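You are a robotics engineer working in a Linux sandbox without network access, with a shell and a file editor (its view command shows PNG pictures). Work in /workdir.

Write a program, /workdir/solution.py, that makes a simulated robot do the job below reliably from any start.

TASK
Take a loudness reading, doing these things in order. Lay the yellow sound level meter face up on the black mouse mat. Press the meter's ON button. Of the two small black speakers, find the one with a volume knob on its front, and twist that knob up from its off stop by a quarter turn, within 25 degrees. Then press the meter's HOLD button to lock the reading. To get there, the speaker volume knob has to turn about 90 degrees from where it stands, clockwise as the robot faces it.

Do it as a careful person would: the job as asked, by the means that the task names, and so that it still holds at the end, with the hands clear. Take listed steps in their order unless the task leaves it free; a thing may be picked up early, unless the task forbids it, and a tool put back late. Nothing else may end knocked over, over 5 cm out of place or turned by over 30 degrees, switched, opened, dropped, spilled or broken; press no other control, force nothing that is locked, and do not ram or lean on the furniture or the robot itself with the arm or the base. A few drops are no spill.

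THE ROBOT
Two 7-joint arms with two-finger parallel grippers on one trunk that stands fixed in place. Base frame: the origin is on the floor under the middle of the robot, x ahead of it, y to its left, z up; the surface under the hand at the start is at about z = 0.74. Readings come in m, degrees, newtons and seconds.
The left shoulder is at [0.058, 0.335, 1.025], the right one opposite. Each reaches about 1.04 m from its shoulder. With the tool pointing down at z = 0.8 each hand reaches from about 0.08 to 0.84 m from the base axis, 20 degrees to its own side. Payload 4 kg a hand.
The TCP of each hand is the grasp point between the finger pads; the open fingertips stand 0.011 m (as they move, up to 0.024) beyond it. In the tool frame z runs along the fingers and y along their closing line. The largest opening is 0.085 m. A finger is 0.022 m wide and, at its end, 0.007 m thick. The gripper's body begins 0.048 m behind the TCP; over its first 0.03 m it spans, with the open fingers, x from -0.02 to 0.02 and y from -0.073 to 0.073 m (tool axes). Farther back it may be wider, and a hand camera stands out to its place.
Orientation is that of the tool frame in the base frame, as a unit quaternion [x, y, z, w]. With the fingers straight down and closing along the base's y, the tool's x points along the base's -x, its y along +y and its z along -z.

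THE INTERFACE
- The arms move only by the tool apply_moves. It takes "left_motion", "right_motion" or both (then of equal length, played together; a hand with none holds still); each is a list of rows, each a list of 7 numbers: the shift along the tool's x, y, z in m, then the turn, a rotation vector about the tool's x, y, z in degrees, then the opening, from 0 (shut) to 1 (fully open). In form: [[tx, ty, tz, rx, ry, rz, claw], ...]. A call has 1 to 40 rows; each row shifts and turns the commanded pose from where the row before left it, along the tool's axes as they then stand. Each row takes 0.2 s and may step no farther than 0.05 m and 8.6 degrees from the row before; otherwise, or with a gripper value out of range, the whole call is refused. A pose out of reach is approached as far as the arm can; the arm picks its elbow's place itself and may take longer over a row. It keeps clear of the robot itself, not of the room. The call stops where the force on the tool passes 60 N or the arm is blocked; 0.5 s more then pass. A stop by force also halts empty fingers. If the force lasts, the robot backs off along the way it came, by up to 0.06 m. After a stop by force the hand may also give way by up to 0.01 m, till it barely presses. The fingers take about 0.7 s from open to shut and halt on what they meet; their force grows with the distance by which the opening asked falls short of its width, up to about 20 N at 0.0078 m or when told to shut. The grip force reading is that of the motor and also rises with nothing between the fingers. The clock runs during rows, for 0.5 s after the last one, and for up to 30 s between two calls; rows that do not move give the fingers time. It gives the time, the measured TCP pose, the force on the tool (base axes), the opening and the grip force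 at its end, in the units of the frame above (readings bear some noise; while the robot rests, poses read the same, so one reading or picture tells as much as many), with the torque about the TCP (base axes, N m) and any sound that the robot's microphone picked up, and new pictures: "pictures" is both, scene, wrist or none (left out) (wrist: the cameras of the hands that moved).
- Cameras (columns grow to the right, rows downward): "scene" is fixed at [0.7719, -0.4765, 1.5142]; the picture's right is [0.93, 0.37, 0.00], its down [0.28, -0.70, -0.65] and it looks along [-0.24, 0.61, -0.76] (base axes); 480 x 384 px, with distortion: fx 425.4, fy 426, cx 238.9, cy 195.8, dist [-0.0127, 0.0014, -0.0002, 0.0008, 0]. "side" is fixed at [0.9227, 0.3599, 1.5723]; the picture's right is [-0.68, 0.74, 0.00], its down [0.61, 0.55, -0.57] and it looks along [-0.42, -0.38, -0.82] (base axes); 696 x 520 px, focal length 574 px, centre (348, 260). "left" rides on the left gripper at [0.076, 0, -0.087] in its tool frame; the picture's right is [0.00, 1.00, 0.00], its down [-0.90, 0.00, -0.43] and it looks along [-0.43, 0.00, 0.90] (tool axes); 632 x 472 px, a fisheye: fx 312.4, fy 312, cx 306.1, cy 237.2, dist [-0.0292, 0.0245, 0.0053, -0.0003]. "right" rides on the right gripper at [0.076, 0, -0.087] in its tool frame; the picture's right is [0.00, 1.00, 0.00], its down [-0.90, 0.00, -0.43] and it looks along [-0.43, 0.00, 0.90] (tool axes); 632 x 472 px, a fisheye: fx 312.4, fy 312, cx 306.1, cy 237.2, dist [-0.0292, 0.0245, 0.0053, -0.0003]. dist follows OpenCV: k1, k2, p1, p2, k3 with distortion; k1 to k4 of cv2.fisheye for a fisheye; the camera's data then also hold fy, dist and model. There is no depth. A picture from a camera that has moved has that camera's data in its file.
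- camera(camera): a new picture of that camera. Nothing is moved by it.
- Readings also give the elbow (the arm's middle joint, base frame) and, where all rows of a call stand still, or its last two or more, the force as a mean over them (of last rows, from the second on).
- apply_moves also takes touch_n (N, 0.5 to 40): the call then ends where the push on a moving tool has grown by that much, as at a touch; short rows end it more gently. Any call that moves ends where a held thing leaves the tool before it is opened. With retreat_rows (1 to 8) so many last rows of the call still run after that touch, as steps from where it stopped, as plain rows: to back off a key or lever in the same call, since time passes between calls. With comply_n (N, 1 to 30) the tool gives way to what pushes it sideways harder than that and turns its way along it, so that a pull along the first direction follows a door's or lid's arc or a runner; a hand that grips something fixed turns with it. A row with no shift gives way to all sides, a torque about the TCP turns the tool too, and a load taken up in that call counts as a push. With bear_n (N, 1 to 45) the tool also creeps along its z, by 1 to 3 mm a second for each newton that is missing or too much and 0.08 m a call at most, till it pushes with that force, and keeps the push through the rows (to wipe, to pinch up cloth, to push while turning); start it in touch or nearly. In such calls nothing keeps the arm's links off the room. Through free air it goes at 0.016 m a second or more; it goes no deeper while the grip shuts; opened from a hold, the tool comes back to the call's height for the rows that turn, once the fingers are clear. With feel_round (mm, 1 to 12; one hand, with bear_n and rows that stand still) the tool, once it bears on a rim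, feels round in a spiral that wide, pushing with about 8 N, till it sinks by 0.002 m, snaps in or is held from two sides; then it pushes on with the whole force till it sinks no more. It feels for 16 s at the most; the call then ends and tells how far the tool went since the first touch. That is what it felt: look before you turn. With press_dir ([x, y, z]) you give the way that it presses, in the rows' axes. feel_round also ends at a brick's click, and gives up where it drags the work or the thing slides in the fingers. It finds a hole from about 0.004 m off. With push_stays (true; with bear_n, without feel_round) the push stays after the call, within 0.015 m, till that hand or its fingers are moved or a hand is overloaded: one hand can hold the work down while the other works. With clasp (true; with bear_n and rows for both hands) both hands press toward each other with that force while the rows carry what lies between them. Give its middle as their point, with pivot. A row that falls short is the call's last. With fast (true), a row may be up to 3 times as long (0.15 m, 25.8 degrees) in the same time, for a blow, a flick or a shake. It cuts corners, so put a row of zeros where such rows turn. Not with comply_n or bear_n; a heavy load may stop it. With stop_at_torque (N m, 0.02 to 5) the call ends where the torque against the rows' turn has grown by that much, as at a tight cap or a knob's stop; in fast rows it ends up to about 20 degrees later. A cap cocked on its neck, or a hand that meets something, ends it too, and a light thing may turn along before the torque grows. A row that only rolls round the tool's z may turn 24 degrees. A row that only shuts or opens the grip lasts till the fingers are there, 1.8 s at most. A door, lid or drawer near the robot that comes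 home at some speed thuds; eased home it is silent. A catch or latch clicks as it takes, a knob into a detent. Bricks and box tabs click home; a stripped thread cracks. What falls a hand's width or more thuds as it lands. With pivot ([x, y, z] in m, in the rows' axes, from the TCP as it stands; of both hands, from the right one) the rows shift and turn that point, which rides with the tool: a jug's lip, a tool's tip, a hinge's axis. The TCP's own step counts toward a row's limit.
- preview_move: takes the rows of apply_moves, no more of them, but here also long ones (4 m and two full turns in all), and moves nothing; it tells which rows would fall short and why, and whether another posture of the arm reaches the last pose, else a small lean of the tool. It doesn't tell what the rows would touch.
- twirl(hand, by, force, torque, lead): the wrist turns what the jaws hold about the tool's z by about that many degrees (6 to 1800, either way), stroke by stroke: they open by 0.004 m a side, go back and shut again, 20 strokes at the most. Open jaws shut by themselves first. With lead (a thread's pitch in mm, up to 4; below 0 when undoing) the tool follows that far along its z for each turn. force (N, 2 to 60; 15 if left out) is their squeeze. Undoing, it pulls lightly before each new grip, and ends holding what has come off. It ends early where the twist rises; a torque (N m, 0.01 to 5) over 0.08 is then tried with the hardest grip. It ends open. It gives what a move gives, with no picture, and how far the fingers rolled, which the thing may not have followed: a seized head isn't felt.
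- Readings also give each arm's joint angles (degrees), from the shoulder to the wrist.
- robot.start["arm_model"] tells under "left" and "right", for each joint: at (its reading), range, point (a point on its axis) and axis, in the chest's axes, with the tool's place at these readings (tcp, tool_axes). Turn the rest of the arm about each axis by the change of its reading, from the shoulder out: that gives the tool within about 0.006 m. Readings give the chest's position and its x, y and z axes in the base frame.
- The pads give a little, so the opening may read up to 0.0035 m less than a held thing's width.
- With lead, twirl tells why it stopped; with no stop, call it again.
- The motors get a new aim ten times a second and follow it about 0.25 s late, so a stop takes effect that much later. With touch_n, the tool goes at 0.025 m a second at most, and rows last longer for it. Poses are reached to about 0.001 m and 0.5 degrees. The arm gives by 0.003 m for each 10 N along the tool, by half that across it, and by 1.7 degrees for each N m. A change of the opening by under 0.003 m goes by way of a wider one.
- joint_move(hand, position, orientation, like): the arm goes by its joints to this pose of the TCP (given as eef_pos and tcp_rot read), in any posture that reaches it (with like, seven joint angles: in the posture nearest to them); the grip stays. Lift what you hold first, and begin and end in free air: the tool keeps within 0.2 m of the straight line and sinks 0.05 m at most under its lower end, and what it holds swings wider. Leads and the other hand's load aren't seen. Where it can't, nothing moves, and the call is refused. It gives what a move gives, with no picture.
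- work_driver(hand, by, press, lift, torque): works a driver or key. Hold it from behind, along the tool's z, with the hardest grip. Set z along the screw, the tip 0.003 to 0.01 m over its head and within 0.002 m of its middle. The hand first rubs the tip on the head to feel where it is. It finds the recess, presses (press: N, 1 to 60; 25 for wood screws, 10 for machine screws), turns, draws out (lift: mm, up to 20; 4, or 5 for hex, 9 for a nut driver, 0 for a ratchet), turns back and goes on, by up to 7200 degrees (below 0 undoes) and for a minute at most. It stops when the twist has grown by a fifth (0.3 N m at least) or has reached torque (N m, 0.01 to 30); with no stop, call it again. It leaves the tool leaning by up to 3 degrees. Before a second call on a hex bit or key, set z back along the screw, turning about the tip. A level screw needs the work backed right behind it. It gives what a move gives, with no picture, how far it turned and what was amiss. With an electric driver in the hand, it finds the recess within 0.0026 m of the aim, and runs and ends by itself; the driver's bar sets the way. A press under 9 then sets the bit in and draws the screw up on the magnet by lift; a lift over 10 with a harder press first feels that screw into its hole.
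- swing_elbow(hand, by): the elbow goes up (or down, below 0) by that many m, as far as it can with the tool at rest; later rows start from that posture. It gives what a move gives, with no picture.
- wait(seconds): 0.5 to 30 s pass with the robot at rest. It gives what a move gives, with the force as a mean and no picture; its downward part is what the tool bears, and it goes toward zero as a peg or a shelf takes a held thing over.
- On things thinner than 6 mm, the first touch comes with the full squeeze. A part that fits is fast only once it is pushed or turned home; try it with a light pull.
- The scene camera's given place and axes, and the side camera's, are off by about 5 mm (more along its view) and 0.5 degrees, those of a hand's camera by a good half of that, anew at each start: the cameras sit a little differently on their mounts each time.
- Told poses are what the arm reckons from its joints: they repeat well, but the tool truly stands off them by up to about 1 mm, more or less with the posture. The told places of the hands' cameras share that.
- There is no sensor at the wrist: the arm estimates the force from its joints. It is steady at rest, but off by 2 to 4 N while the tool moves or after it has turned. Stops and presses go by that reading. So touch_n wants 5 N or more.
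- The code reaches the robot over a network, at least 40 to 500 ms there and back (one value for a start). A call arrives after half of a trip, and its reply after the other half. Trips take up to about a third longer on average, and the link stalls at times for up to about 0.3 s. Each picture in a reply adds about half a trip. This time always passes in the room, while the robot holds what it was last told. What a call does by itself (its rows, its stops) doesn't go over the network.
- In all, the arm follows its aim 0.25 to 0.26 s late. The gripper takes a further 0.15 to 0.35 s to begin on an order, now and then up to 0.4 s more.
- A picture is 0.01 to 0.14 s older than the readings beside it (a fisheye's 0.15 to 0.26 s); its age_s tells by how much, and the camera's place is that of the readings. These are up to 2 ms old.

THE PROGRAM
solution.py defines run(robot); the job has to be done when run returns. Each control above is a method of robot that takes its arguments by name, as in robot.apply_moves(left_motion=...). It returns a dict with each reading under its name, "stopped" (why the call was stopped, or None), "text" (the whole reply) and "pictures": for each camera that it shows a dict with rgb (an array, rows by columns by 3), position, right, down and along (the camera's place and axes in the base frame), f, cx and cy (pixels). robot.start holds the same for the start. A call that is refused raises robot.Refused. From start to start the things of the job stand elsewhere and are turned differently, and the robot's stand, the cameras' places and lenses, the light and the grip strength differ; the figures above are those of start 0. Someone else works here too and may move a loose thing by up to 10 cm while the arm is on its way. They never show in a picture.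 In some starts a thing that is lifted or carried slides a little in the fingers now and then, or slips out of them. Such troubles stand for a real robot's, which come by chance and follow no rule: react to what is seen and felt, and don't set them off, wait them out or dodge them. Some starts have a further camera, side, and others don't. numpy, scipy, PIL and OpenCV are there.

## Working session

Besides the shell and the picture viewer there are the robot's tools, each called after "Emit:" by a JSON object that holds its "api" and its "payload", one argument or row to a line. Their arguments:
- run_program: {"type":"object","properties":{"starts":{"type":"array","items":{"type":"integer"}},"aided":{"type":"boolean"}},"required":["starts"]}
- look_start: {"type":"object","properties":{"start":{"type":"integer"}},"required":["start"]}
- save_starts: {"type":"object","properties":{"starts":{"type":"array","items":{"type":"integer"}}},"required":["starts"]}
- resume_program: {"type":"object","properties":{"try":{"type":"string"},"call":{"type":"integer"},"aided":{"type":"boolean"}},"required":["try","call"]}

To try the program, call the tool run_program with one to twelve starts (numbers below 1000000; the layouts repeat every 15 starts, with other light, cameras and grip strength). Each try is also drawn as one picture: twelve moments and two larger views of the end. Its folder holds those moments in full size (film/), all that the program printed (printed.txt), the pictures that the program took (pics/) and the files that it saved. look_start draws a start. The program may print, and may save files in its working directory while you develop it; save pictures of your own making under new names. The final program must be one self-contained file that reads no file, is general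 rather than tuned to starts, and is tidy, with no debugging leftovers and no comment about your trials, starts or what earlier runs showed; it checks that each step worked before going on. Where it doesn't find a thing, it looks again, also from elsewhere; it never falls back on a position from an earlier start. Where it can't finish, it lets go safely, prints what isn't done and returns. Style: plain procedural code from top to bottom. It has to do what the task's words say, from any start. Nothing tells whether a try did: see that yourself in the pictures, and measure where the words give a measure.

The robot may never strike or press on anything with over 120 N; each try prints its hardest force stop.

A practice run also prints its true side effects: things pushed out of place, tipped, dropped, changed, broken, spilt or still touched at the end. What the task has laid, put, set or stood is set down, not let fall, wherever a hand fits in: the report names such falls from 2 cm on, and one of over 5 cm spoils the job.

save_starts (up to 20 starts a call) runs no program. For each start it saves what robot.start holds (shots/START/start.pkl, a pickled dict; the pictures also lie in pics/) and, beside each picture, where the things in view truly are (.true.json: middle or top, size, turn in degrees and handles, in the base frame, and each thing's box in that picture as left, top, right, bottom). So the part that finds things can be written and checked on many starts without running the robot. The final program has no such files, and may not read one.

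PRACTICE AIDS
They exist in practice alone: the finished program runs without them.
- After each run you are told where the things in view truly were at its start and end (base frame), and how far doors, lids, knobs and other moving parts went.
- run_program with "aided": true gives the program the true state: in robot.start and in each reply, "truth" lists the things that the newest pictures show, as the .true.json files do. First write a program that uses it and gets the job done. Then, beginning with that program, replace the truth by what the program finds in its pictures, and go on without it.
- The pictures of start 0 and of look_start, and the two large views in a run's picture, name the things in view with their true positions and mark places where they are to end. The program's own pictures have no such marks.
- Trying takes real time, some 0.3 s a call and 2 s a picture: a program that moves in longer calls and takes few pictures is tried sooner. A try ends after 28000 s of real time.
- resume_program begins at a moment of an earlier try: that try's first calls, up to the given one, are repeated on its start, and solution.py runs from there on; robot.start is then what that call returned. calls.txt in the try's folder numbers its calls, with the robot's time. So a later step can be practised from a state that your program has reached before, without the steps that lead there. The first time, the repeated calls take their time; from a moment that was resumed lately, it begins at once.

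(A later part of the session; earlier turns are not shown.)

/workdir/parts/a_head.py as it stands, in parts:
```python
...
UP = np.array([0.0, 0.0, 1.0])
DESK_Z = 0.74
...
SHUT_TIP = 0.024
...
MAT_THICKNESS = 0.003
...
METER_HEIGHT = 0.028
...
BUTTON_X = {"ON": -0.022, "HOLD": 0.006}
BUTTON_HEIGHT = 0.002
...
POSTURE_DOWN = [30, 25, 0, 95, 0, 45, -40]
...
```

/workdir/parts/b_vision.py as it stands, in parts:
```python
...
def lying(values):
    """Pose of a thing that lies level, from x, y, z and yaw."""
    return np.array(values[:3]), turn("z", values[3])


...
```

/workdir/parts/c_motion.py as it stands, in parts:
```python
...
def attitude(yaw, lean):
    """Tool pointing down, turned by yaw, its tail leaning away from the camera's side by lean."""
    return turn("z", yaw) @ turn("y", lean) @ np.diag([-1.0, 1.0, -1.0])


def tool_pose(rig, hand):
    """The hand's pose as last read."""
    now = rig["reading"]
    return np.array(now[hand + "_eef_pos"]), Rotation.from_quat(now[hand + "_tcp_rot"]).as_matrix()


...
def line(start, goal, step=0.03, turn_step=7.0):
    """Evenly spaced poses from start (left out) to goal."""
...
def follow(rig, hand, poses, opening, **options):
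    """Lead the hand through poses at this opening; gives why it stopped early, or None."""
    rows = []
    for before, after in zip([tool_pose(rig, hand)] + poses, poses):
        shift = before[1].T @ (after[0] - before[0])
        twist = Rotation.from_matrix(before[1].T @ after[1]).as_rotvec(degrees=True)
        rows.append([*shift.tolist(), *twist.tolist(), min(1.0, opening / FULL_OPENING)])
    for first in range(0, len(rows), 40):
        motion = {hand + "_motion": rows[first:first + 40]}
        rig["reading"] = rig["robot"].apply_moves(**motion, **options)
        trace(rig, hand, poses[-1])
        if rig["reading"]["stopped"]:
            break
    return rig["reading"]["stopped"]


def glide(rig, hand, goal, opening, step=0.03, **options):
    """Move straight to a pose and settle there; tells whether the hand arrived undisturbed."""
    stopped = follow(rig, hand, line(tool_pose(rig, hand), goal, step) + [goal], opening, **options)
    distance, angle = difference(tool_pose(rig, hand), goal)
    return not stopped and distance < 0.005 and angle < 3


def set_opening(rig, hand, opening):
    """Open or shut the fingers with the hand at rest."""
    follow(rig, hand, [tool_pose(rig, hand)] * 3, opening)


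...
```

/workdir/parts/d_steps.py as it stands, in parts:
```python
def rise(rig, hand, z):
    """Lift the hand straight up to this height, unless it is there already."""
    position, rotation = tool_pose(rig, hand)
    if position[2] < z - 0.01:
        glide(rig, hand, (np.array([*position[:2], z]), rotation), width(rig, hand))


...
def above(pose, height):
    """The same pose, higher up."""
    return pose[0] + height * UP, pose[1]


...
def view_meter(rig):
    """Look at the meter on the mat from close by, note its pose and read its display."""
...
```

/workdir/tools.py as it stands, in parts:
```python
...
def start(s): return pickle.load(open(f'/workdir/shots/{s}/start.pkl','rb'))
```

```bash
cd /workdir && python3 - <<'E'
import cv2, numpy as np
ims=[cv2.imread(f'runs/006_start1/pics/{n}_left.png') for n in ('057','065','070','110')]
cv2.imwrite('v/a.png',np.vstack([np.hstack(ims[:2]),np.hstack(ims[2:])]))
E
cat parts/x_try.py | head -40
```

```text
DBG={}
def run(robot):
    rig={"robot":robot,"reading":robot.start,"mounts":{}}
    T={t['name']:t for t in robot.start['truth']}
    pics=[prepare(rig,c,p) for c,p in robot.start['pictures'].items()]
    mat=find_mat(pics)
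    meter,q=max((find_meter(p) for p in pics),key=lambda f:f[1])
    print(mat,meter,q)
    h='left'
    glide(rig,'right',(np.array([0.32,-0.48,1.02]),attitude(-45,0)),0.085)
    yaw=wrap(heading(meter[1])-115,180)+115
    R=attitude(yaw,20)
    p0,R0=tool_pose(rig,h)
    glide(rig,h,((p0+meter[0]+0.15*UP)/2,attitude(yaw/2,10)),0.085)
    glide(rig,h,(meter[0]+0.10*UP+0.03*R[:,0],R),0.085)
    print(robot.camera(camera=h).keys())
    meter,q=find_meter(look(rig,h)); print(meter[0],heading(meter[1]),q)
    yaw=wrap(heading(meter[1])-yaw,180)+yaw
    R=attitude(yaw,20)
    g=np.array([*meter[0][:2],DESK_Z+0.028])
    glide(rig,h,(g+0.04*UP,R),0.085)
    look(rig,h)
    glide(rig,h,(g,R),0.085,step=0.005,touch_n=10)
    set_opening(rig,h,0)
    look(rig,h)
    glide(rig,h,(g+0.03*UP,R),0,step=0.01)
    look(rig,h)
    t=np.array([mat[0][0]-0.04,mat[0][1],g[2]+0.003]); R=attitude(90,20)
    glide(rig,h,(t+0.027*UP,R),0,step=0.02)
    look(rig,h); look(rig,'scene')
    glide(rig,h,(t-0.006*UP,R),0,step=0.002,touch_n=7)
    set_opening(rig,h,0.085)
    glide(rig,h,(t+0.08*UP,R),0.085)
    R=attitude(180,20)
    glide(rig,h,(np.array([mat[0][0]-0.16,mat[0][1],0.98]),R),0.085)
    p=look(rig,h); m2=find_mat([p]); print(m2 and m2[0],DBG)
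    def press(name,F):
        glide(rig,h,(np.array([t[0]-0.03,t[1],0.85]),R),0.085)
        meter,q=find_meter(look(rig,h)); print(meter[0],heading(meter[1]),q)
        b=meter[0]+meter[1][:,0]*BUTTON_X[name]; b[2]=DESK_Z+0.003+0.028+0.002+0.024
```

View /workdir/v/a.png

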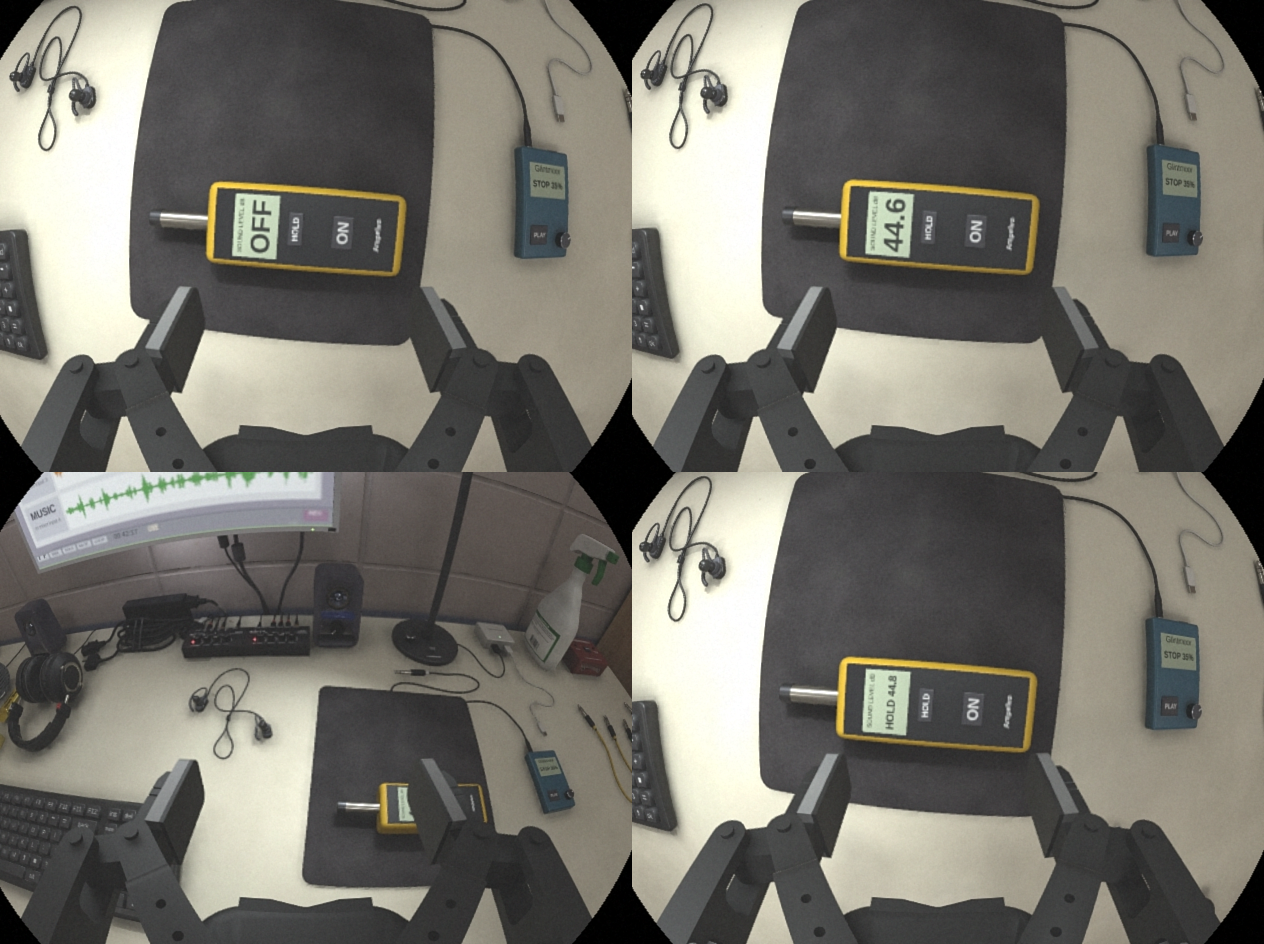

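```bash
cd /workdir && cat > build.sh <<'E'
cd /workdir; (cat parts/a_head.py; echo "DBG = {}"; cat parts/b_vision.py parts/b2_speaker.py parts/c_motion.py parts/d_steps.py $1) > solution.py; python3 -m py_compile solution.py
E
cat > parts/x_exp.py <<'E'

def trace(*a): pass
def run(robot):
    rig = {"robot": robot, "reading": robot.wait(seconds=0.5), "hand": "left", "posture": {"left":POSTURE_DOWN}, "holding": False,
           "mounts": {"left":(np.array([0.0763,0.0005,-0.085]),1.0)}, "mat": None, "meter": lying([0.6885,-0.0884,0.7695,85.7]),"fixed cameras":[]}
    hand="left"
    view_meter(rig)
    for step,F,lean,dx in [(0.0012,8,20,0),(0.004,6,20,0),(0.004,6,20,0),(0.004,6,20,0),(0.0025,8,20,0),(0.0025,8,20,0),(0.0012,5,20,0),(0.0012,5,20,0),(0.0012,8,20,0.003),(0.0012,8,20,-0.003)]:
        position, rotation = rig["meter"]
        z = DESK_Z + MAT_THICKNESS + METER_HEIGHT + BUTTON_HEIGHT + SHUT_TIP
        touch = (np.array([*(position + BUTTON_X["ON"] * rotation[:, 0])[:2]+[dx,0], z]), attitude(180, lean))
        set_opening(rig, hand, 0)
        glide(rig, hand, above(touch, 0.014), 0)
        down = line(tool_pose(rig, hand), above(touch, -0.012), step)
        follow(rig, hand, down + [above(touch, -0.006), above(touch, 0.01)], 0, touch_n=F, retreat_rows=2)
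        r=rig["reading"]
        print(step,F,lean,dx,r["left_eef_pos"],[l for l in r["text"].split("\n") if "heard" in l or "touch" in l])
        rise(rig, hand, DESK_Z + 0.11)
        view_meter(rig)
E
sh build.sh parts/x_exp.py
```

```text
(no output)
```

Emit:
{"api": "resume_program", "payload": {
  "try": "006_start1",
  "call": 39
}}

```text
start 1: the program crashed; ended at 171 s after 49 calls; force stops 0; side effects: none; picture: runs/007_start1/film.png
truly, at the start (base frame, m): sound level meter middle [0.306, -0.153, 0.754], turned 2.0 degrees; mouse mat middle [0.74, -0.069, 0.743], turned 175.0 degrees; meter power button middle [0.308, -0.197, 0.769], slid to -0.0 (shut 0.0, open 0.001); speaker volume knob middle [0.973, 0.002, 0.782], turned to 0.0 degrees (shut 0.0, open 270.0); meter hold button middle [0.307, -0.169, 0.769], slid to -0.0 (shut 0.0, open 0.001); computer mouse middle [0.4, -0.4, 0.759], turned -90.0 degrees; blue usb stick middle [0.565, -0.225, 0.744], turned 10.0 degrees; player volume knob middle [0.68, -0.306, 0.759], turned to 200.0 degrees (shut 0.0, open 270.0); play button middle [0.684, -0.278, 0.755], slid to -0.0 (shut 0.0, open 0.001); keyboard middle [0.615, 0.4, 0.753], turned -88.0 degrees; music player middle [0.71, -0.29, 0.747], turned -90.0 degrees; earbud cord middle [0.79, 0.154, 0.743]; yellow patch lead middle [0.707, -0.493, 0.743]; right earbud middle [0.805, 0.105, 0.752], turned -90.0 degrees; player lead mini plug middle [0.764, -0.274, 0.747], turned -90.0 degrees; left earbud middle [0.852, 0.203, 0.753], turned -90.0 degrees
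truly, at the end (base frame, m): sound level meter middle [0.682, -0.066, 0.757], turned -6.0 degrees; mouse mat middle [0.741, -0.069, 0.742], turned 175.0 degrees; meter power button middle [0.677, -0.11, 0.773], slid to -0.0 (shut 0.0, open 0.001); speaker volume knob middle [0.973, 0.002, 0.782], turned to 0.0 degrees (shut 0.0, open 270.0); meter hold button middle [0.68, -0.083, 0.773], slid to -0.0 (shut 0.0, open 0.001); play button middle [0.684, -0.278, 0.755], slid to -0.0 (shut 0.0, open 0.001); blue usb stick middle [0.565, -0.225, 0.744], turned 10.0 degrees; music player middle [0.71, -0.29, 0.747], turned -90.0 degrees; player lead mini plug middle [0.764, -0.274, 0.747], turned -90.0 degrees; player volume knob middle [0.68, -0.306, 0.759], turned to 200.0 degrees (shut 0.0, open 270.0); player lead middle [0.87, -0.176, 0.742]; computer mouse middle [0.4, -0.4, 0.759], turned -90.0 degrees; player lead jack plug middle [0.914, -0.115, 0.745], turned 0.0 degrees; charging plug middle [0.801, -0.324, 0.743], turned 95.0 degrees; right earbud middle [0.805, 0.105, 0.752], turned -90.0 degrees; lamp button middle [0.961, -0.16, 0.756], slid to -0.0 (shut 0.0, open 0.001)
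truly, parts that move: meter power button slides from 0 (shut) to 1 (open) mm: -0 at the start, -0 to -0 on the way, -0 at the end; speaker volume knob turns from 0 (shut) to 270 (open) degrees: 0 at the start, 0 to 0 on the way, 0 at the end; meter hold button slides from 0 (shut) to 1 (open) mm: -0 at the start, -0 to -0 on the way, -0 at the end; player volume knob turns from 0 (shut) to 270 (open) degrees: 200 at the start, 200 to 200 on the way, 200 at the end; play button slides from 0 (shut) to 1 (open) mm: -0 at the start, -0 to -0 on the way, -0 at the end; lamp arm turns from 0 (shut) to 70 (open) degrees: 0 at the start, 0 to 0 on the way, 0 at the end; lamp button slides from 0 (shut) to 1 (open) mm: -0 at the start, -0 to -0 on the way, -0 at the end; earbud power button slides from 0 (shut) to 1 (open) mm: -0 at the start, -0 to -0 on the way, -0 at the end
   meter (array([ 0.68405547, -0.08798746,  0.7695    ]), np.float64(84.98121855381686)) 0.9143792237217249
   display number 0.81087613 0.3510660265184545
0.004 6 20 0 [0.6822, -0.1099, 0.8197] ['a touch in row 6; it went on from row 8', 'heard: click, click, click, click']
   meter (array([ 0.68420967, -0.08881022,  0.7695    ]), np.float64(84.88259118886866)) 0.9092772704404871
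   display number 0.99592406 0.3123485571859845
0.0025 8 20 0 [0.6821, -0.1105, 0.8201] ['a touch in row 9; it went on from row 12', 'heard: click, click, click, click']
   meter (array([ 0.68176197, -0.08811243,  0.7695    ]), np.float64(84.66022776236238)) 0.9196467245357699
   display number 1.152543 0.20939457654776486
0.0025 8 20 0 [0.6804, -0.1102, 0.8199] ['a touch in row 9; it went on from row 11', 'heard: click, click']
   meter (array([ 0.68157954, -0.08828306,  0.7695    ]), np.float64(84.59227655080299)) 0.9145363908204813
   display OFF 1.0439798 0.8547821019466479
0.0012 5 20 0 [0.6795, -0.1106, 0.8217] ['a touch in row 12; it went on from row 22', 'heard: click, click, click, click']
   meter (array([ 0.6803142 , -0.08876885,  0.7695    ]), np.float64(84.29666750759644)) 0.9076745897349477
   display OFF 0.99425274 0.8630599001989694
0.0012 5 20 0 [0.6797, -0.1145, 0.8245] ['a touch in row 7; it went on from row 18', 'heard: click, click, click, click']
Traceback (most recent call last):
  File "solution.py", line 949, in run
    rise(rig, hand, DESK_Z + 0.11)
    ~~~~^^^^^^^^^^^^^^^^^^^^^^^^^^
  File "solution.py", line 522, in rise
    glide(rig, hand, (np.array([*position[:2], z]), rotation), width(rig, hand))
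    ~~~~~^^^^^^^^^^^^^^^^^^^^^^^^^^^^^^^^^^^^^^^^^^^^^^^^^^^^^^^^^^^^^^^^^^^^^^^
  File "solution.py", line 471, in glide
    stopped = follow(rig, hand, line(tool_pose(rig, hand), goal, step) + [goal], opening, **options)
  File "solution.py", line 462, in follow
    rig["reading"] = rig["robot"].apply_moves(**motion, **options)
                     ~~~~~~~~~~~~~~~~~~~~~~~~^^^^^^^^^^^^^^^^^^^^^
Refused: row 1 steps farther than a row can; nothing moved
```

```bash
cd /workdir && cat runs/007_start1/printed.txt | cut -c1-200 | head -40; tail -5 runs/007_start1/calls.txt
```

```text
   meter (array([ 0.68851752, -0.08834936,  0.7695    ]), np.float64(85.8167242893706)) 0.9180730441101931
   display OFF 0.99050194 0.8641430674372831
0.0012 8 20 0 [0.6866, -0.1095, 0.8208] ['a touch in row 14; it went on from row 22', 'heard: click, click, click, click']
   meter (array([ 0.68660762, -0.08747798,  0.7695    ]), np.float64(85.5782920334281)) 0.9165034877943155
   display OFF 1.0009387 0.8630954130105687
0.004 6 20 0 [0.6846, -0.1093, 0.8206] ['a touch in row 5; it went on from row 8', 'heard: click, click, click, click']
   meter (array([ 0.68592441, -0.08824564,  0.7695    ]), np.float64(85.39592986898927)) 0.9030169249218385
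   display OFF 1.0234125 0.8726136030000922
0.004 6 20 0 [0.6845, -0.1102, 0.8204] ['a touch in row 6; it went on from row 8', 'heard: click, click, click, click']
   meter (array([ 0.68405547, -0.08798746,  0.7695    ]), np.float64(84.98121855381686)) 0.9143792237217249
   display number 0.81087613 0.3510660265184545
0.004 6 20 0 [0.6822, -0.1099, 0.8197] ['a touch in row 6; it went on from row 8', 'heard: click, click, click, click']
   meter (array([ 0.68420967, -0.08881022,  0.7695    ]), np.float64(84.88259118886866)) 0.9092772704404871
   display number 0.99592406 0.3123485571859845
0.0025 8 20 0 [0.6821, -0.1105, 0.8201] ['a touch in row 9; it went on from row 12', 'heard: click, click, click, click']
   meter (array([ 0.68176197, -0.08811243,  0.7695    ]), np.float64(84.66022776236238)) 0.9196467245357699
   display number 1.152543 0.20939457654776486
0.0025 8 20 0 [0.6804, -0.1102, 0.8199] ['a touch in row 9; it went on from row 11', 'heard: click, click']
   meter (array([ 0.68157954, -0.08828306,  0.7695    ]), np.float64(84.59227655080299)) 0.9145363908204813
   display OFF 1.0439798 0.8547821019466479
0.0012 5 20 0 [0.6795, -0.1106, 0.8217] ['a touch in row 12; it went on from row 22', 'heard: click, click, click, click']
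   meter (array([ 0.6803142 , -0.08876885,  0.7695    ]), np.float64(84.29666750759644)) 0.9076745897349477
   display OFF 0.99425274 0.8630599001989694
0.0012 5 20 0 [0.6797, -0.1145, 0.8245] ['a touch in row 7; it went on from row 18', 'heard: click, click, click, click']
Traceback (most recent call last):
  File "solution.py", line 949, in run
    rise(rig, hand, DESK_Z + 0.11)
    ~~~~^^^^^^^^^^^^^^^^^^^^^^^^^^
  File "solution.py", line 522, in rise
    glide(rig, hand, (np.array([*position[:2], z]), rotation), width(rig, hand))
    ~~~~~^^^^^^^^^^^^^^^^^^^^^^^^^^^^^^^^^^^^^^^^^^^^^^^^^^^^^^^^^^^^^^^^^^^^^^^
  File "solution.py", line 471, in glide
    stopped = follow(rig, hand, line(tool_pose(rig, hand), goal, step) + [goal], opening, **options)
  File "solution.py", line 462, in follow
    rig["reading"] = rig["robot"].apply_moves(**motion, **options)
                     ~~~~~~~~~~~~~~~~~~~~~~~~^^^^^^^^^^^^^^^^^^^^^
83 163.2 s apply_moves
84 163.3 s camera
85 166.4 s apply_moves
86 167.8 s apply_moves
87 170.8 s apply_moves
```

```bash
cd /workdir && sed -i 's|min(1.0, opening / FULL_OPENING)\])|float(np.clip(opening / FULL_OPENING, 0, 1))])|' parts/c_motion.py && cat > parts/x_exp.py <<'E'

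def trace(*a): pass
def say(rig,hand,tag):
    r=rig["reading"]
    print(tag,r["clock"],r[hand+"_eef_pos"],r[hand+"_force"],r[hand+"_gripper_width"],r[hand+"_gripper_force"],[l for l in r["text"].split("\n") if "heard" in l or "touch" in l])
def run(robot):
    rig = {"robot": robot, "reading": robot.wait(seconds=0.5), "hand": "left", "posture": {"left":POSTURE_DOWN}, "holding": False,
           "mounts": {"left":(np.array([0.0763,0.0005,-0.085]),1.0)}, "mat": None, "meter": lying([0.6885,-0.0884,0.7695,85.7]),"fixed cameras":[]}
    hand="left"
    position, rotation = rig["meter"]
    z = DESK_Z + MAT_THICKNESS + METER_HEIGHT + BUTTON_HEIGHT + SHUT_TIP
    touch = (np.array([*(position + BUTTON_X["ON"] * rotation[:, 0])[:2], z]), attitude(180, 20))
    set_opening(rig, hand, 0); say(rig,hand,"shut")
    glide(rig, hand, above(touch, 0.014), 0); say(rig,hand,"over")
    for i in range(4):
        rig["reading"]=robot.wait(seconds=0.5); say(rig,hand,"wait")
    for dz in (-0.009,-0.001,-0.001,-0.001,-0.001,-0.001,-0.001,-0.001,-0.001,0.001,0.001,0.001,0.001,0.001,0.01):
        R=tool_pose(rig,hand)[1]
        rig["reading"]=robot.apply_moves(left_motion=[[*(R.T@(dz*UP)).tolist(),0,0,0,0]]); say(rig,hand,f"step {dz}")
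        rig["reading"]=robot.wait(seconds=1); say(rig,hand,"   wait")
E
sh build.sh parts/x_exp.py
```

```text
(no output)
```

Emit:
{"api": "resume_program", "payload": {
  "try": "006_start1",
  "call": 39
}}

```text
start 1: the program ran to its end; ended at 130 s after 37 calls; force stops 0; side effects: none; picture: runs/008_start1/film.png
truly, at the start (base frame, m): sound level meter middle [0.306, -0.153, 0.754], turned 2.0 degrees; mouse mat middle [0.74, -0.069, 0.743], turned 175.0 degrees; meter power button middle [0.308, -0.197, 0.769], slid to -0.0 (shut 0.0, open 0.001); speaker volume knob middle [0.973, 0.002, 0.782], turned to 0.0 degrees (shut 0.0, open 270.0); meter hold button middle [0.307, -0.169, 0.769], slid to -0.0 (shut 0.0, open 0.001); computer mouse middle [0.4, -0.4, 0.759], turned -90.0 degrees; blue usb stick middle [0.565, -0.225, 0.744], turned 10.0 degrees; player volume knob middle [0.68, -0.306, 0.759], turned to 200.0 degrees (shut 0.0, open 270.0); play button middle [0.684, -0.278, 0.755], slid to -0.0 (shut 0.0, open 0.001); keyboard middle [0.615, 0.4, 0.753], turned -88.0 degrees; music player middle [0.71, -0.29, 0.747], turned -90.0 degrees; earbud cord middle [0.79, 0.154, 0.743]; yellow patch lead middle [0.707, -0.493, 0.743]; right earbud middle [0.805, 0.105, 0.752], turned -90.0 degrees; player lead mini plug middle [0.764, -0.274, 0.747], turned -90.0 degrees; left earbud middle [0.852, 0.203, 0.753], turned -90.0 degrees
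truly, at the end (base frame, m): sound level meter middle [0.69, -0.067, 0.757], turned -5.0 degrees; mouse mat middle [0.741, -0.069, 0.742], turned 175.0 degrees; meter power button middle [0.686, -0.111, 0.773], slid to -0.0 (shut 0.0, open 0.001); speaker volume knob middle [0.973, 0.002, 0.782], turned to 0.0 degrees (shut 0.0, open 270.0); meter hold button middle [0.688, -0.083, 0.773], slid to -0.0 (shut 0.0, open 0.001); play button middle [0.684, -0.278, 0.755], slid to -0.0 (shut 0.0, open 0.001); blue usb stick middle [0.565, -0.225, 0.744], turned 10.0 degrees; music player middle [0.71, -0.29, 0.747], turned -90.0 degrees; player lead mini plug middle [0.764, -0.274, 0.747], turned -90.0 degrees; player volume knob middle [0.68, -0.306, 0.759], turned to 200.0 degrees (shut 0.0, open 270.0); player lead middle [0.87, -0.176, 0.742]; player lead jack plug middle [0.914, -0.115, 0.745], turned 0.0 degrees; computer mouse middle [0.4, -0.4, 0.759], turned -90.0 degrees; right earbud middle [0.805, 0.105, 0.752], turned -90.0 degrees; charging plug middle [0.801, -0.324, 0.743], turned 95.0 degrees; lamp button middle [0.961, -0.16, 0.756], slid to -0.0 (shut 0.0, open 0.001)
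truly, parts that move: meter power button slides from 0 (shut) to 1 (open) mm: -0 at the start, -0 to 1.2 on the way, -0 at the end; speaker volume knob turns from 0 (shut) to 270 (open) degrees: 0 at the start, 0 to 0 on the way, 0 at the end; meter hold button slides from 0 (shut) to 1 (open) mm: -0 at the start, -0 to -0 on the way, -0 at the end; player volume knob turns from 0 (shut) to 270 (open) degrees: 200 at the start, 200 to 200 on the way, 200 at the end; play button slides from 0 (shut) to 1 (open) mm: -0 at the start, -0 to -0 on the way, -0 at the end; lamp button slides from 0 (shut) to 1 (open) mm: -0 at the start, -0 to -0 on the way, -0 at the end
82, -0.0877, 0.8495] [1.4, 0.9, -4.2] 0.0 17.6 []
over 89.5 [0.686, -0.1105, 0.8104] [1.0, 0.1, -1.8] 0.0 17.5 []
wait 90.6 [0.686, -0.1106, 0.8106] [2.4, -0.1, -1.1] 0.0 18.2 []
wait 91.7 [0.686, -0.1105, 0.8105] [3.4, 0.2, -1.6] 0.0 17.7 []
wait 92.8 [0.686, -0.1105, 0.8106] [3.6, 0.0, -1.8] 0.0 17.8 []
wait 93.9 [0.686, -0.1106, 0.8106] [3.1, 0.3, -1.8] 0.0 17.7 []
step -0.009 94.8 [0.6867, -0.1102, 0.8025] [1.0, -0.1, -3.3] 0.0 17.3 []
   wait 96.4 [0.6864, -0.1098, 0.802] [1.2, 0.5, -3.2] 0.0 17.7 []
step -0.001 97.2 [0.6866, -0.1099, 0.8009] [0.9, 0.6, -2.2] 0.0 17.3 []
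   wait 98.8 [0.6867, -0.1099, 0.8011] [1.0, -0.5, -1.7] 0.0 17.6 []
step -0.001 99.6 [0.6864, -0.1099, 0.8005] [1.8, 0.4, -0.8] 0.0 15.5 ['heard: click']
   wait 101.2 [0.6863, -0.1099, 0.8006] [3.1, 0.8, -1.2] 0.0 11.8 []
step -0.001 102.0 [0.6866, -0.11, 0.7994] [3.1, 0.5, 0.5] 0.0 12.1 []
   wait 103.6 [0.6865, -0.1101, 0.7992] [2.6, 0.4, 1.0] 0.0 11.9 ['heard: click']
step -0.001 104.5 [0.6864, -0.11, 0.799] [1.4, 0.1, 1.1] 0.0 11.8 []
   wait 106.1 [0.6864, -0.11, 0.7989] [1.0, 0.3, 1.9] 0.0 12.2 []
step -0.001 106.9 [0.6862, -0.1102, 0.7989] [-0.3, 0.6, 2.1] 0.0 11.9 []
   wait 108.5 [0.6863, -0.1102, 0.7989] [0.5, 0.5, 3.0] 0.0 12.1 []
step -0.001 109.3 [0.6864, -0.1103, 0.7986] [0.3, 0.8, 4.2] 0.0 12.0 []
   wait 110.9 [0.6864, -0.1104, 0.7988] [0.7, 0.7, 4.5] 0.0 12.1 []
step -0.001 111.7 [0.6866, -0.1105, 0.7985] [0.8, 2.2, 5.6] 0.0 12.2 []
   wait 113.3 [0.6866, -0.1105, 0.7989] [0.8, 2.8, 5.1] 0.0 12.1 []
step -0.001 114.2 [0.6868, -0.1106, 0.7985] [0.4, 3.2, 6.4] 0.0 12.3 []
   wait 115.8 [0.6869, -0.1108, 0.7988] [0.8, 2.2, 5.5] 0.0 12.4 []
step 0.001 116.6 [0.687, -0.1108, 0.7991] [-0.2, 1.7, 4.9] 0.0 11.7 []
   wait 118.2 [0.6871, -0.1107, 0.7989] [0.4, 1.7, 4.9] 0.0 12.1 []
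step 0.001 119.0 [0.6861, -0.1103, 0.7989] [1.5, 2.7, 1.1] 0.0 12.2 ['heard: click']
   wait 120.6 [0.6862, -0.1103, 0.7989] [1.6, 2.4, 1.0] 0.0 12.6 []
step 0.001 121.4 [0.6862, -0.1104, 0.799] [1.5, 2.8, 1.3] 0.0 12.3 []
   wait 123.0 [0.6863, -0.1105, 0.799] [1.4, 2.5, 0.7] 0.0 12.2 []
step 0.001 123.9 [0.6862, -0.1105, 0.7992] [1.3, 2.1, 1.1] 0.0 12.1 []
   wait 125.5 [0.6862, -0.1105, 0.799] [1.3, 2.1, 0.4] 0.0 12.0 []
step 0.001 126.3 [0.686, -0.1105, 0.7993] [1.4, 1.0, 0.2] 0.0 11.9 []
   wait 127.9 [0.6861, -0.1105, 0.7996] [0.8, 0.8, -0.5] 0.0 12.3 []
step 0.01 128.7 [0.686, -0.1102, 0.8082] [0.7, 2.4, -2.6] 0.0 18.1 []
   wait 130.3 [0.6862, -0.1104, 0.8082] [2.1, 2.0, -1.2] 0.0 18.3 []
```

```bash
cd /workdir && cat runs/008_start1/printed.txt | cut -c1-200 | head -40
```

```text
shut 88.1 [0.6582, -0.0877, 0.8495] [1.4, 0.9, -4.2] 0.0 17.6 []
over 89.5 [0.686, -0.1105, 0.8104] [1.0, 0.1, -1.8] 0.0 17.5 []
wait 90.6 [0.686, -0.1106, 0.8106] [2.4, -0.1, -1.1] 0.0 18.2 []
wait 91.7 [0.686, -0.1105, 0.8105] [3.4, 0.2, -1.6] 0.0 17.7 []
wait 92.8 [0.686, -0.1105, 0.8106] [3.6, 0.0, -1.8] 0.0 17.8 []
wait 93.9 [0.686, -0.1106, 0.8106] [3.1, 0.3, -1.8] 0.0 17.7 []
step -0.009 94.8 [0.6867, -0.1102, 0.8025] [1.0, -0.1, -3.3] 0.0 17.3 []
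   wait 96.4 [0.6864, -0.1098, 0.802] [1.2, 0.5, -3.2] 0.0 17.7 []
step -0.001 97.2 [0.6866, -0.1099, 0.8009] [0.9, 0.6, -2.2] 0.0 17.3 []
   wait 98.8 [0.6867, -0.1099, 0.8011] [1.0, -0.5, -1.7] 0.0 17.6 []
step -0.001 99.6 [0.6864, -0.1099, 0.8005] [1.8, 0.4, -0.8] 0.0 15.5 ['heard: click']
   wait 101.2 [0.6863, -0.1099, 0.8006] [3.1, 0.8, -1.2] 0.0 11.8 []
step -0.001 102.0 [0.6866, -0.11, 0.7994] [3.1, 0.5, 0.5] 0.0 12.1 []
   wait 103.6 [0.6865, -0.1101, 0.7992] [2.6, 0.4, 1.0] 0.0 11.9 ['heard: click']
step -0.001 104.5 [0.6864, -0.11, 0.799] [1.4, 0.1, 1.1] 0.0 11.8 []
   wait 106.1 [0.6864, -0.11, 0.7989] [1.0, 0.3, 1.9] 0.0 12.2 []
step -0.001 106.9 [0.6862, -0.1102, 0.7989] [-0.3, 0.6, 2.1] 0.0 11.9 []
   wait 108.5 [0.6863, -0.1102, 0.7989] [0.5, 0.5, 3.0] 0.0 12.1 []
step -0.001 109.3 [0.6864, -0.1103, 0.7986] [0.3, 0.8, 4.2] 0.0 12.0 []
   wait 110.9 [0.6864, -0.1104, 0.7988] [0.7, 0.7, 4.5] 0.0 12.1 []
step -0.001 111.7 [0.6866, -0.1105, 0.7985] [0.8, 2.2, 5.6] 0.0 12.2 []
   wait 113.3 [0.6866, -0.1105, 0.7989] [0.8, 2.8, 5.1] 0.0 12.1 []
step -0.001 114.2 [0.6868, -0.1106, 0.7985] [0.4, 3.2, 6.4] 0.0 12.3 []
   wait 115.8 [0.6869, -0.1108, 0.7988] [0.8, 2.2, 5.5] 0.0 12.4 []
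step 0.001 116.6 [0.687, -0.1108, 0.7991] [-0.2, 1.7, 4.9] 0.0 11.7 []
   wait 118.2 [0.6871, -0.1107, 0.7989] [0.4, 1.7, 4.9] 0.0 12.1 []
step 0.001 119.0 [0.6861, -0.1103, 0.7989] [1.5, 2.7, 1.1] 0.0 12.2 ['heard: click']
   wait 120.6 [0.6862, -0.1103, 0.7989] [1.6, 2.4, 1.0] 0.0 12.6 []
step 0.001 121.4 [0.6862, -0.1104, 0.799] [1.5, 2.8, 1.3] 0.0 12.3 []
   wait 123.0 [0.6863, -0.1105, 0.799] [1.4, 2.5, 0.7] 0.0 12.2 []
step 0.001 123.9 [0.6862, -0.1105, 0.7992] [1.3, 2.1, 1.1] 0.0 12.1 []
   wait 125.5 [0.6862, -0.1105, 0.799] [1.3, 2.1, 0.4] 0.0 12.0 []
step 0.001 126.3 [0.686, -0.1105, 0.7993] [1.4, 1.0, 0.2] 0.0 11.9 []
   wait 127.9 [0.6861, -0.1105, 0.7996] [0.8, 0.8, -0.5] 0.0 12.3 []
step 0.01 128.7 [0.686, -0.1102, 0.8082] [0.7, 2.4, -2.6] 0.0 18.1 []
   wait 130.3 [0.6862, -0.1104, 0.8082] [2.1, 2.0, -1.2] 0.0 18.3 []
```

```bash
cd /workdir && cat > parts/x_exp.py <<'E'

def trace(*a): pass
_print=print
def print(*a,**k):
    if not str(a[0]).startswith("   "): _print(*a,**k)
def heard(rig):
    return sum(l.count("click") for l in rig["reading"]["text"].split("\n") if "heard" in l)
def run(robot):
    rig = {"robot": robot, "reading": robot.wait(seconds=0.5), "hand": "left", "posture": {"left":POSTURE_DOWN}, "holding": False,
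           "mounts": {"left":(np.array([0.0763,0.0005,-0.085]),1.0)}, "mat": None, "meter": lying([0.6885,-0.0884,0.7695,85.7]),"fixed cameras":[]}
    hand="left"
    view_meter(rig)
    for name,op,yaw,lean,step,F in [("gap3",0.003,180,20,0.002,8),("gap1",0.0012,180,20,0.002,8),("yaw120",0,120,20,0.002,8),("lean12",0,155,13,0.002,8),("lean30",0,180,30,0.002,8),("hard",0,180,20,0.005,15)]:
      out=[]
      for k in range(3):
        position, rotation = rig["meter"]
        R=attitude(yaw,lean)
        z = DESK_Z + MAT_THICKNESS + METER_HEIGHT + BUTTON_HEIGHT + SHUT_TIP
        tip=R@np.array([0.008*(1 if R[2,0]<0 else -1),0,0.0235])
        touch = (np.array([*(position + BUTTON_X["ON"] * rotation[:, 0]-tip)[:2], z]), R)
        set_opening(rig, hand, op)
        glide(rig, hand, above(touch, 0.014), op)
        down = line(tool_pose(rig, hand), above(touch, -0.012), step)
        follow(rig, hand, down + [above(touch, -0.006), above(touch, 0.01)], op, touch_n=F, retreat_rows=2)
        r=rig["reading"]
        n=heard(rig)
        rise(rig, hand, DESK_Z + 0.11)
        out.append((n,r["left_eef_pos"][2],r["left_gripper_force"],view_meter(rig),round(float(rig["meter"][0][0]),4)))
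      print(name,out)
E
sh build.sh parts/x_exp.py
```

```text
(no output)
```

Emit:
{"api": "resume_program", "payload": {
  "try": "006_start1",
  "call": 39
}}

```text
start 1: the program crashed; ended at 179 s after 49 calls; force stops 0; side effects: none; picture: runs/009_start1/film.png
truly, at the start (base frame, m): sound level meter middle [0.306, -0.153, 0.754], turned 2.0 degrees; mouse mat middle [0.74, -0.069, 0.743], turned 175.0 degrees; meter power button middle [0.308, -0.197, 0.769], slid to -0.0 (shut 0.0, open 0.001); speaker volume knob middle [0.973, 0.002, 0.782], turned to 0.0 degrees (shut 0.0, open 270.0); meter hold button middle [0.307, -0.169, 0.769], slid to -0.0 (shut 0.0, open 0.001); computer mouse middle [0.4, -0.4, 0.759], turned -90.0 degrees; blue usb stick middle [0.565, -0.225, 0.744], turned 10.0 degrees; player volume knob middle [0.68, -0.306, 0.759], turned to 200.0 degrees (shut 0.0, open 270.0); play button middle [0.684, -0.278, 0.755], slid to -0.0 (shut 0.0, open 0.001); keyboard middle [0.615, 0.4, 0.753], turned -88.0 degrees; music player middle [0.71, -0.29, 0.747], turned -90.0 degrees; earbud cord middle [0.79, 0.154, 0.743]; yellow patch lead middle [0.707, -0.493, 0.743]; right earbud middle [0.805, 0.105, 0.752], turned -90.0 degrees; player lead mini plug middle [0.764, -0.274, 0.747], turned -90.0 degrees; left earbud middle [0.852, 0.203, 0.753], turned -90.0 degrees
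truly, at the end (base frame, m): sound level meter middle [0.684, -0.05, 0.758], turned -4.0 degrees; mouse mat middle [0.741, -0.069, 0.743], turned 175.0 degrees; meter power button middle [0.681, -0.094, 0.773], slid to -0.0 (shut 0.0, open 0.001); speaker volume knob middle [0.973, 0.002, 0.782], turned to 0.0 degrees (shut 0.0, open 270.0); meter hold button middle [0.683, -0.066, 0.773], slid to -0.0 (shut 0.0, open 0.001); blue usb stick middle [0.565, -0.225, 0.744], turned 10.0 degrees; play button middle [0.684, -0.278, 0.755], slid to -0.0 (shut 0.0, open 0.001); music player middle [0.71, -0.29, 0.747], turned -90.0 degrees; player lead mini plug middle [0.764, -0.274, 0.747], turned -90.0 degrees; player lead middle [0.87, -0.176, 0.742]; player volume knob middle [0.68, -0.306, 0.759], turned to 200.0 degrees (shut 0.0, open 270.0); earbud power button middle [0.794, 0.098, 0.749], slid to -0.0 (shut 0.0, open 0.001); computer mouse middle [0.4, -0.4, 0.759], turned -90.0 degrees; right earbud middle [0.805, 0.105, 0.752], turned -90.0 degrees; player lead jack plug middle [0.914, -0.115, 0.745], turned 0.0 degrees; charging plug middle [0.801, -0.324, 0.743], turned 95.0 degrees
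truly, parts that move: meter power button slides from 0 (shut) to 1 (open) mm: -0 at the start, -0 to -0 on the way, -0 at the end; speaker volume knob turns from 0 (shut) to 270 (open) degrees: 0 at the start, 0 to 0 on the way, 0 at the end; meter hold button slides from 0 (shut) to 1 (open) mm: -0 at the start, -0 to -0 on the way, -0 at the end; player volume knob turns from 0 (shut) to 270 (open) degrees: 200 at the start, 200 to 200 on the way, 200 at the end; play button slides from 0 (shut) to 1 (open) mm: -0 at the start, -0 to -0 on the way, -0 at the end; lamp button slides from 0 (shut) to 1 (open) mm: -0 at the start, -0 to -0 on the way, -0 at the end; earbud power button slides from 0 (shut) to 1 (open) mm: -0 at the start, -0 to -0 on the way, -0 at the end
gap3 [(4, 0.8206, 0.1, 'number', 0.6884), (3, 0.8202, 0.0, 'number', 0.6884), (4, 0.8205, 0.0, 'number', 0.688)]
gap1 [(3, 0.82, 13.2, 'number', 0.6873), (4, 0.8205, 16.0, 'number', 0.6858), (4, 0.8202, 17.2, 'number', 0.6839)]
Traceback (most recent call last):
  File "solution.py", line 958, in run
    rise(rig, hand, DESK_Z + 0.11)
    ~~~~^^^^^^^^^^^^^^^^^^^^^^^^^^
  File "solution.py", line 522, in rise
    glide(rig, hand, (np.array([*position[:2], z]), rotation), width(rig, hand))
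    ~~~~~^^^^^^^^^^^^^^^^^^^^^^^^^^^^^^^^^^^^^^^^^^^^^^^^^^^^^^^^^^^^^^^^^^^^^^^
  File "solution.py", line 471, in glide
    stopped = follow(rig, hand, line(tool_pose(rig, hand), goal, step) + [goal], opening, **options)
  File "solution.py", line 462, in follow
    rig["reading"] = rig["robot"].apply_moves(**motion, **options)
                     ~~~~~~~~~~~~~~~~~~~~~~~~^^^^^^^^^^^^^^^^^^^^^
Refused: row 1 steps farther than a row can; nothing moved
```

```bash
cd /workdir && tail -8 runs/009_start1/calls.txt; cat > parts/x_exp.py <<'E'

def run(robot):
    print(robot.start["text"])
    print(robot.wait(seconds=0.5)["text"])
    try:
        print(robot.apply_moves(left_motion=[[0,0,0,0,0,0,0]])["text"])
    except robot.Refused as e: print(e)
E
sh build.sh parts/x_exp.py
```

```text
80 161.1 s apply_moves
81 164.8 s apply_moves
82 165.9 s apply_moves
83 168.6 s apply_moves
84 168.7 s camera
85 172.6 s apply_moves
86 175.4 s apply_moves
87 178.4 s apply_moves
```

View /workdir/runs/009_start1/film.png

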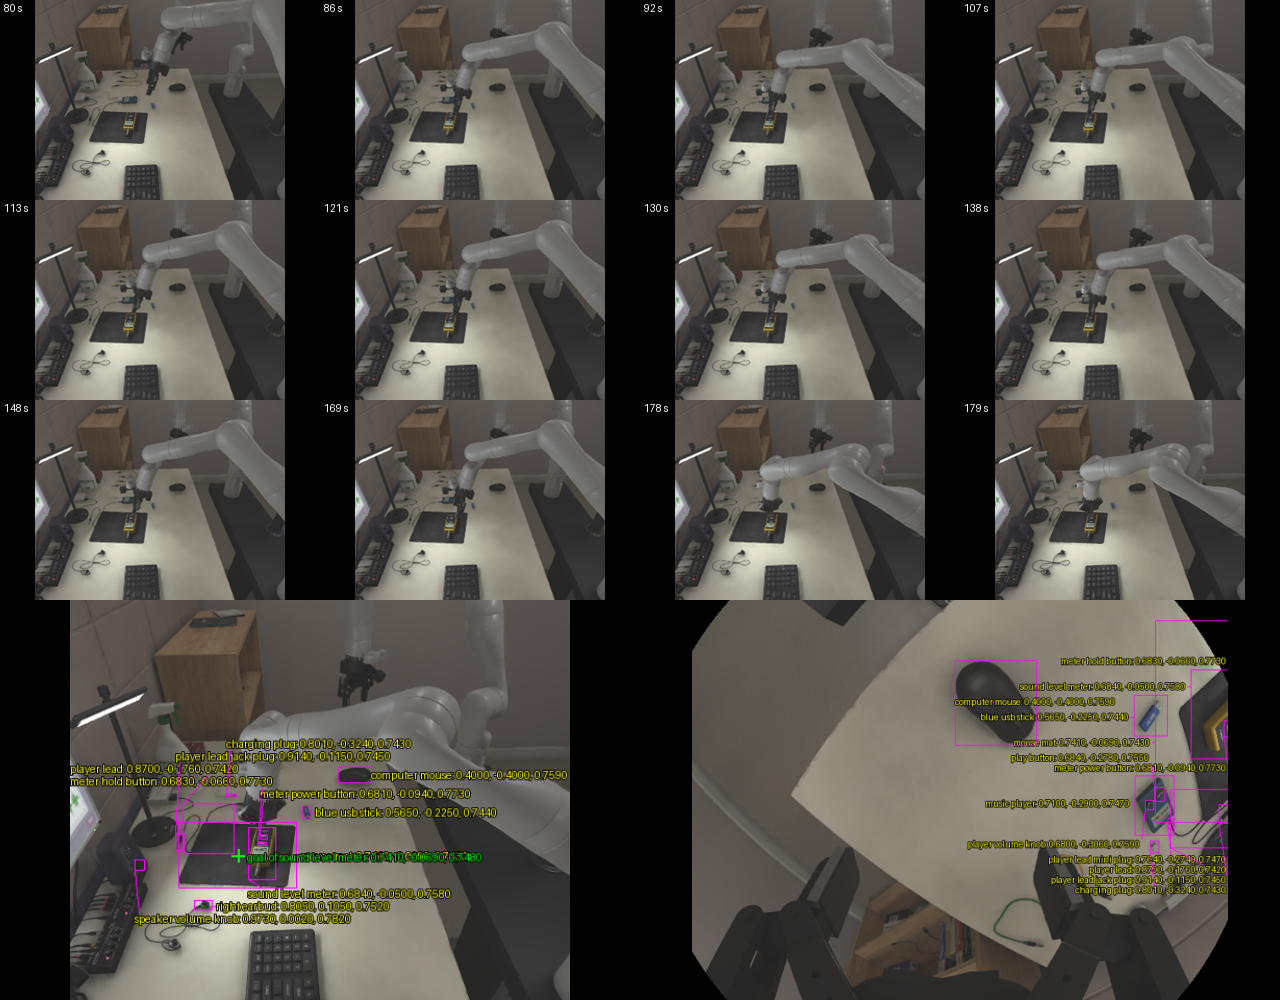

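Emit:
{"api": "resume_program", "payload": {
  "try": "009_start1",
  "call": 87
}}

```text
start 1: the program ran to its end; ended at 180 s after 2 calls; force stops 0; side effects: none; picture: runs/010_start1/film.png
truly, at the start (base frame, m): sound level meter middle [0.306, -0.153, 0.754], turned 2.0 degrees; mouse mat middle [0.74, -0.069, 0.743], turned 175.0 degrees; meter power button middle [0.308, -0.197, 0.769], slid to -0.0 (shut 0.0, open 0.001); speaker volume knob middle [0.973, 0.002, 0.782], turned to 0.0 degrees (shut 0.0, open 270.0); meter hold button middle [0.307, -0.169, 0.769], slid to -0.0 (shut 0.0, open 0.001); computer mouse middle [0.4, -0.4, 0.759], turned -90.0 degrees; blue usb stick middle [0.565, -0.225, 0.744], turned 10.0 degrees; player volume knob middle [0.68, -0.306, 0.759], turned to 200.0 degrees (shut 0.0, open 270.0); play button middle [0.684, -0.278, 0.755], slid to -0.0 (shut 0.0, open 0.001); keyboard middle [0.615, 0.4, 0.753], turned -88.0 degrees; music player middle [0.71, -0.29, 0.747], turned -90.0 degrees; earbud cord middle [0.79, 0.154, 0.743]; yellow patch lead middle [0.707, -0.493, 0.743]; right earbud middle [0.805, 0.105, 0.752], turned -90.0 degrees; player lead mini plug middle [0.764, -0.274, 0.747], turned -90.0 degrees; left earbud middle [0.852, 0.203, 0.753], turned -90.0 degrees
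truly, at the end (base frame, m): sound level meter middle [0.684, -0.05, 0.758], turned -4.0 degrees; mouse mat middle [0.741, -0.069, 0.743], turned 175.0 degrees; meter power button middle [0.681, -0.094, 0.773], slid to -0.0 (shut 0.0, open 0.001); speaker volume knob middle [0.973, 0.002, 0.782], turned to 0.0 degrees (shut 0.0, open 270.0); meter hold button middle [0.683, -0.066, 0.773], slid to -0.0 (shut 0.0, open 0.001); blue usb stick middle [0.565, -0.225, 0.744], turned 10.0 degrees; play button middle [0.684, -0.278, 0.755], slid to -0.0 (shut 0.0, open 0.001); music player middle [0.71, -0.29, 0.747], turned -90.0 degrees; player lead mini plug middle [0.764, -0.274, 0.747], turned -90.0 degrees; player lead middle [0.87, -0.176, 0.742]; player volume knob middle [0.68, -0.306, 0.759], turned to 200.0 degrees (shut 0.0, open 270.0); computer mouse middle [0.4, -0.4, 0.759], turned -90.0 degrees; right earbud middle [0.805, 0.105, 0.752], turned -90.0 degrees; player lead jack plug middle [0.914, -0.115, 0.745], turned 0.0 degrees; charging plug middle [0.801, -0.324, 0.743], turned 95.0 degrees; earbud cord middle [0.79, 0.154, 0.743]
truly, parts that move: meter power button slides from 0 (shut) to 1 (open) mm: -0 at the start, -0 to -0 on the way, -0 at the end; speaker volume knob turns from 0 (shut) to 270 (open) degrees: 0 at the start, 0 to 0 on the way, 0 at the end; meter hold button slides from 0 (shut) to 1 (open) mm: -0 at the start, -0 to -0 on the way, -0 at the end; player volume knob turns from 0 (shut) to 270 (open) degrees: 200 at the start, 200 to 200 on the way, 200 at the end; play button slides from 0 (shut) to 1 (open) mm: -0 at the start, -0 to -0 on the way, -0 at the end; lamp button slides from 0 (shut) to 1 (open) mm: -0 at the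 start, -0 to -0 on the way, -0 at the end
left_eef_pos: [0.6829, -0.0968, 0.8243]
left_tcp_rot: [0.835, -0.523, 0.146, 0.092]
left_force: [0.8, 0.3, 2.3]
left_wrist_torque: [0.18, 0.27, -0.13]
left_gripper_width: 0.0
left_gripper_force: 13.0
left_joint angles: [22.8, 63.4, -20.4, 48.0, 8.7, 53.5, 30.3]
left_elbow: [0.408, 0.19, 1.2151]
right_eef_pos: [0.4001, -0.4797, 0.9804]
right_tcp_rot: [0.383, 0.924, 0.002, 0.0]
right_force: [-0.7, -1.2, 1.4]
right_wrist_torque: [0.17, 0.04, 0.17]
right_gripper_width: 0.0852
right_gripper_force: 0.0
right_joint angles: [-64.1, 20.4, -52.8, 103.5, 17.6, 65.0, 140.4]
right_elbow: [0.1152, -0.461, 1.4211]
left joints allow a turn about the tool's z of: [70.0, -90.0]
a touch in row 7; it went on from row 11
chest position: [0.0001, 0.0, 1.0247]
chest axes: [[1.0, 0.0, 0.0], [0.0, 1.0, 0.0], [0.0, 0.0, 1.0]]
heard: click, click, click, click
clock: 179.5
left_eef_pos: [0.683, -0.0967, 0.8245]
left_tcp_rot: [0.835, -0.523, 0.146, 0.092]
left_force: [0.6, 1.1, 2.5]
left_mean force: [0.3, 0.76, 2.24]
left_wrist_torque: [0.07, 0.28, -0.08]
left_gripper_width: 0.0
left_gripper_force: 13.7
left_joint angles: [22.8, 63.4, -20.4, 48.0, 8.7, 53.5, 30.3]
left_elbow: [0.408, 0.19, 1.2151]
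right_eef_pos: [0.4001, -0.4797, 0.9804]
right_tcp_rot: [0.383, 0.924, 0.002, 0.0]
right_force: [-0.9, -1.0, 1.6]
right_mean force: [-0.83, -1.18, 1.58]
right_wrist_torque: [0.15, -0.03, 0.2]
right_gripper_width: 0.0852
right_gripper_force: 0.1
right_joint angles: [-64.1, 20.4, -52.8, 103.5, 17.6, 65.0, 140.4]
right_elbow: [0.1152, -0.461, 1.4211]
chest position: [0.0001, 0.0, 1.0247]
chest axes: [[1.0, 0.0, 0.0], [0.0, 1.0, 0.0], [0.0, 0.0, 1.0]]
clock: 180.3
left_eef_pos: [0.683, -0.0967, 0.8245]
left_tcp_rot: [0.835, -0.523, 0.146, 0.092]
left_force: [0.5, 1.3, 2.6]
left_mean force: [0.54, 1.05, 2.52]
left_wrist_torque: [0.01, 0.25, -0.05]
left_gripper_width: 0.0
left_gripper_force: 13.2
left_joint angles: [22.8, 63.4, -20.4, 48.0, 8.7, 53.5, 30.3]
left_elbow: [0.408, 0.19, 1.2151]
right_eef_pos: [0.4001, -0.4798, 0.9804]
right_tcp_rot: [0.383, 0.924, 0.002, 0.0]
right_force: [-1.0, -1.3, 1.6]
right_mean force: [-1.02, -1.15, 1.58]
right_wrist_torque: [0.19, -0.05, 0.14]
right_gripper_width: 0.0852
right_gripper_force: 0.0
right_joint angles: [-64.1, 20.4, -52.8, 103.5, 17.6, 65.0, 140.4]
right_elbow: [0.1152, -0.461, 1.4211]
left joints allow a turn about the tool's z of: [70.0, -90.0]
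chest position: [0.0001, 0.0, 1.0247]
chest axes: [[1.0, 0.0, 0.0], [0.0, 1.0, 0.0], [0.0, 0.0, 1.0]]
```

```bash
cd /workdir && cat > parts/x_exp.py <<'E'

def run(robot):
    rig = {"robot": robot, "reading": robot.start}
    p,R=tool_pose(rig,"left")
    goal=(np.array([*p[:2],0.85]),R)
    poses=line((p,R),goal,0.03)+[goal]
    rows=[]
    for before, after in zip([(p,R)] + poses, poses):
        shift = before[1].T @ (after[0] - before[0])
        twist = Rotation.from_matrix(before[1].T @ after[1]).as_rotvec(degrees=True)
        rows.append([*shift.tolist(), *twist.tolist(), 0.0])
    print(rows)
    try: print(robot.preview_move(left_motion=rows)["text"])
    except robot.Refused as e: print("refused",e)
    try:
        r=robot.apply_moves(left_motion=rows); print(r["left_eef_pos"],r["left_tcp_rot"])
    except robot.Refused as e: print("refused",e)
    try:
        r=robot.apply_moves(left_motion=[[0,0,-0.01,0,0,0,0]]); print(r["left_eef_pos"],r["left_tcp_rot"])
    except robot.Refused as e: print("refused",e)
E
sh build.sh parts/x_exp.py
```

```text
(no output)
```

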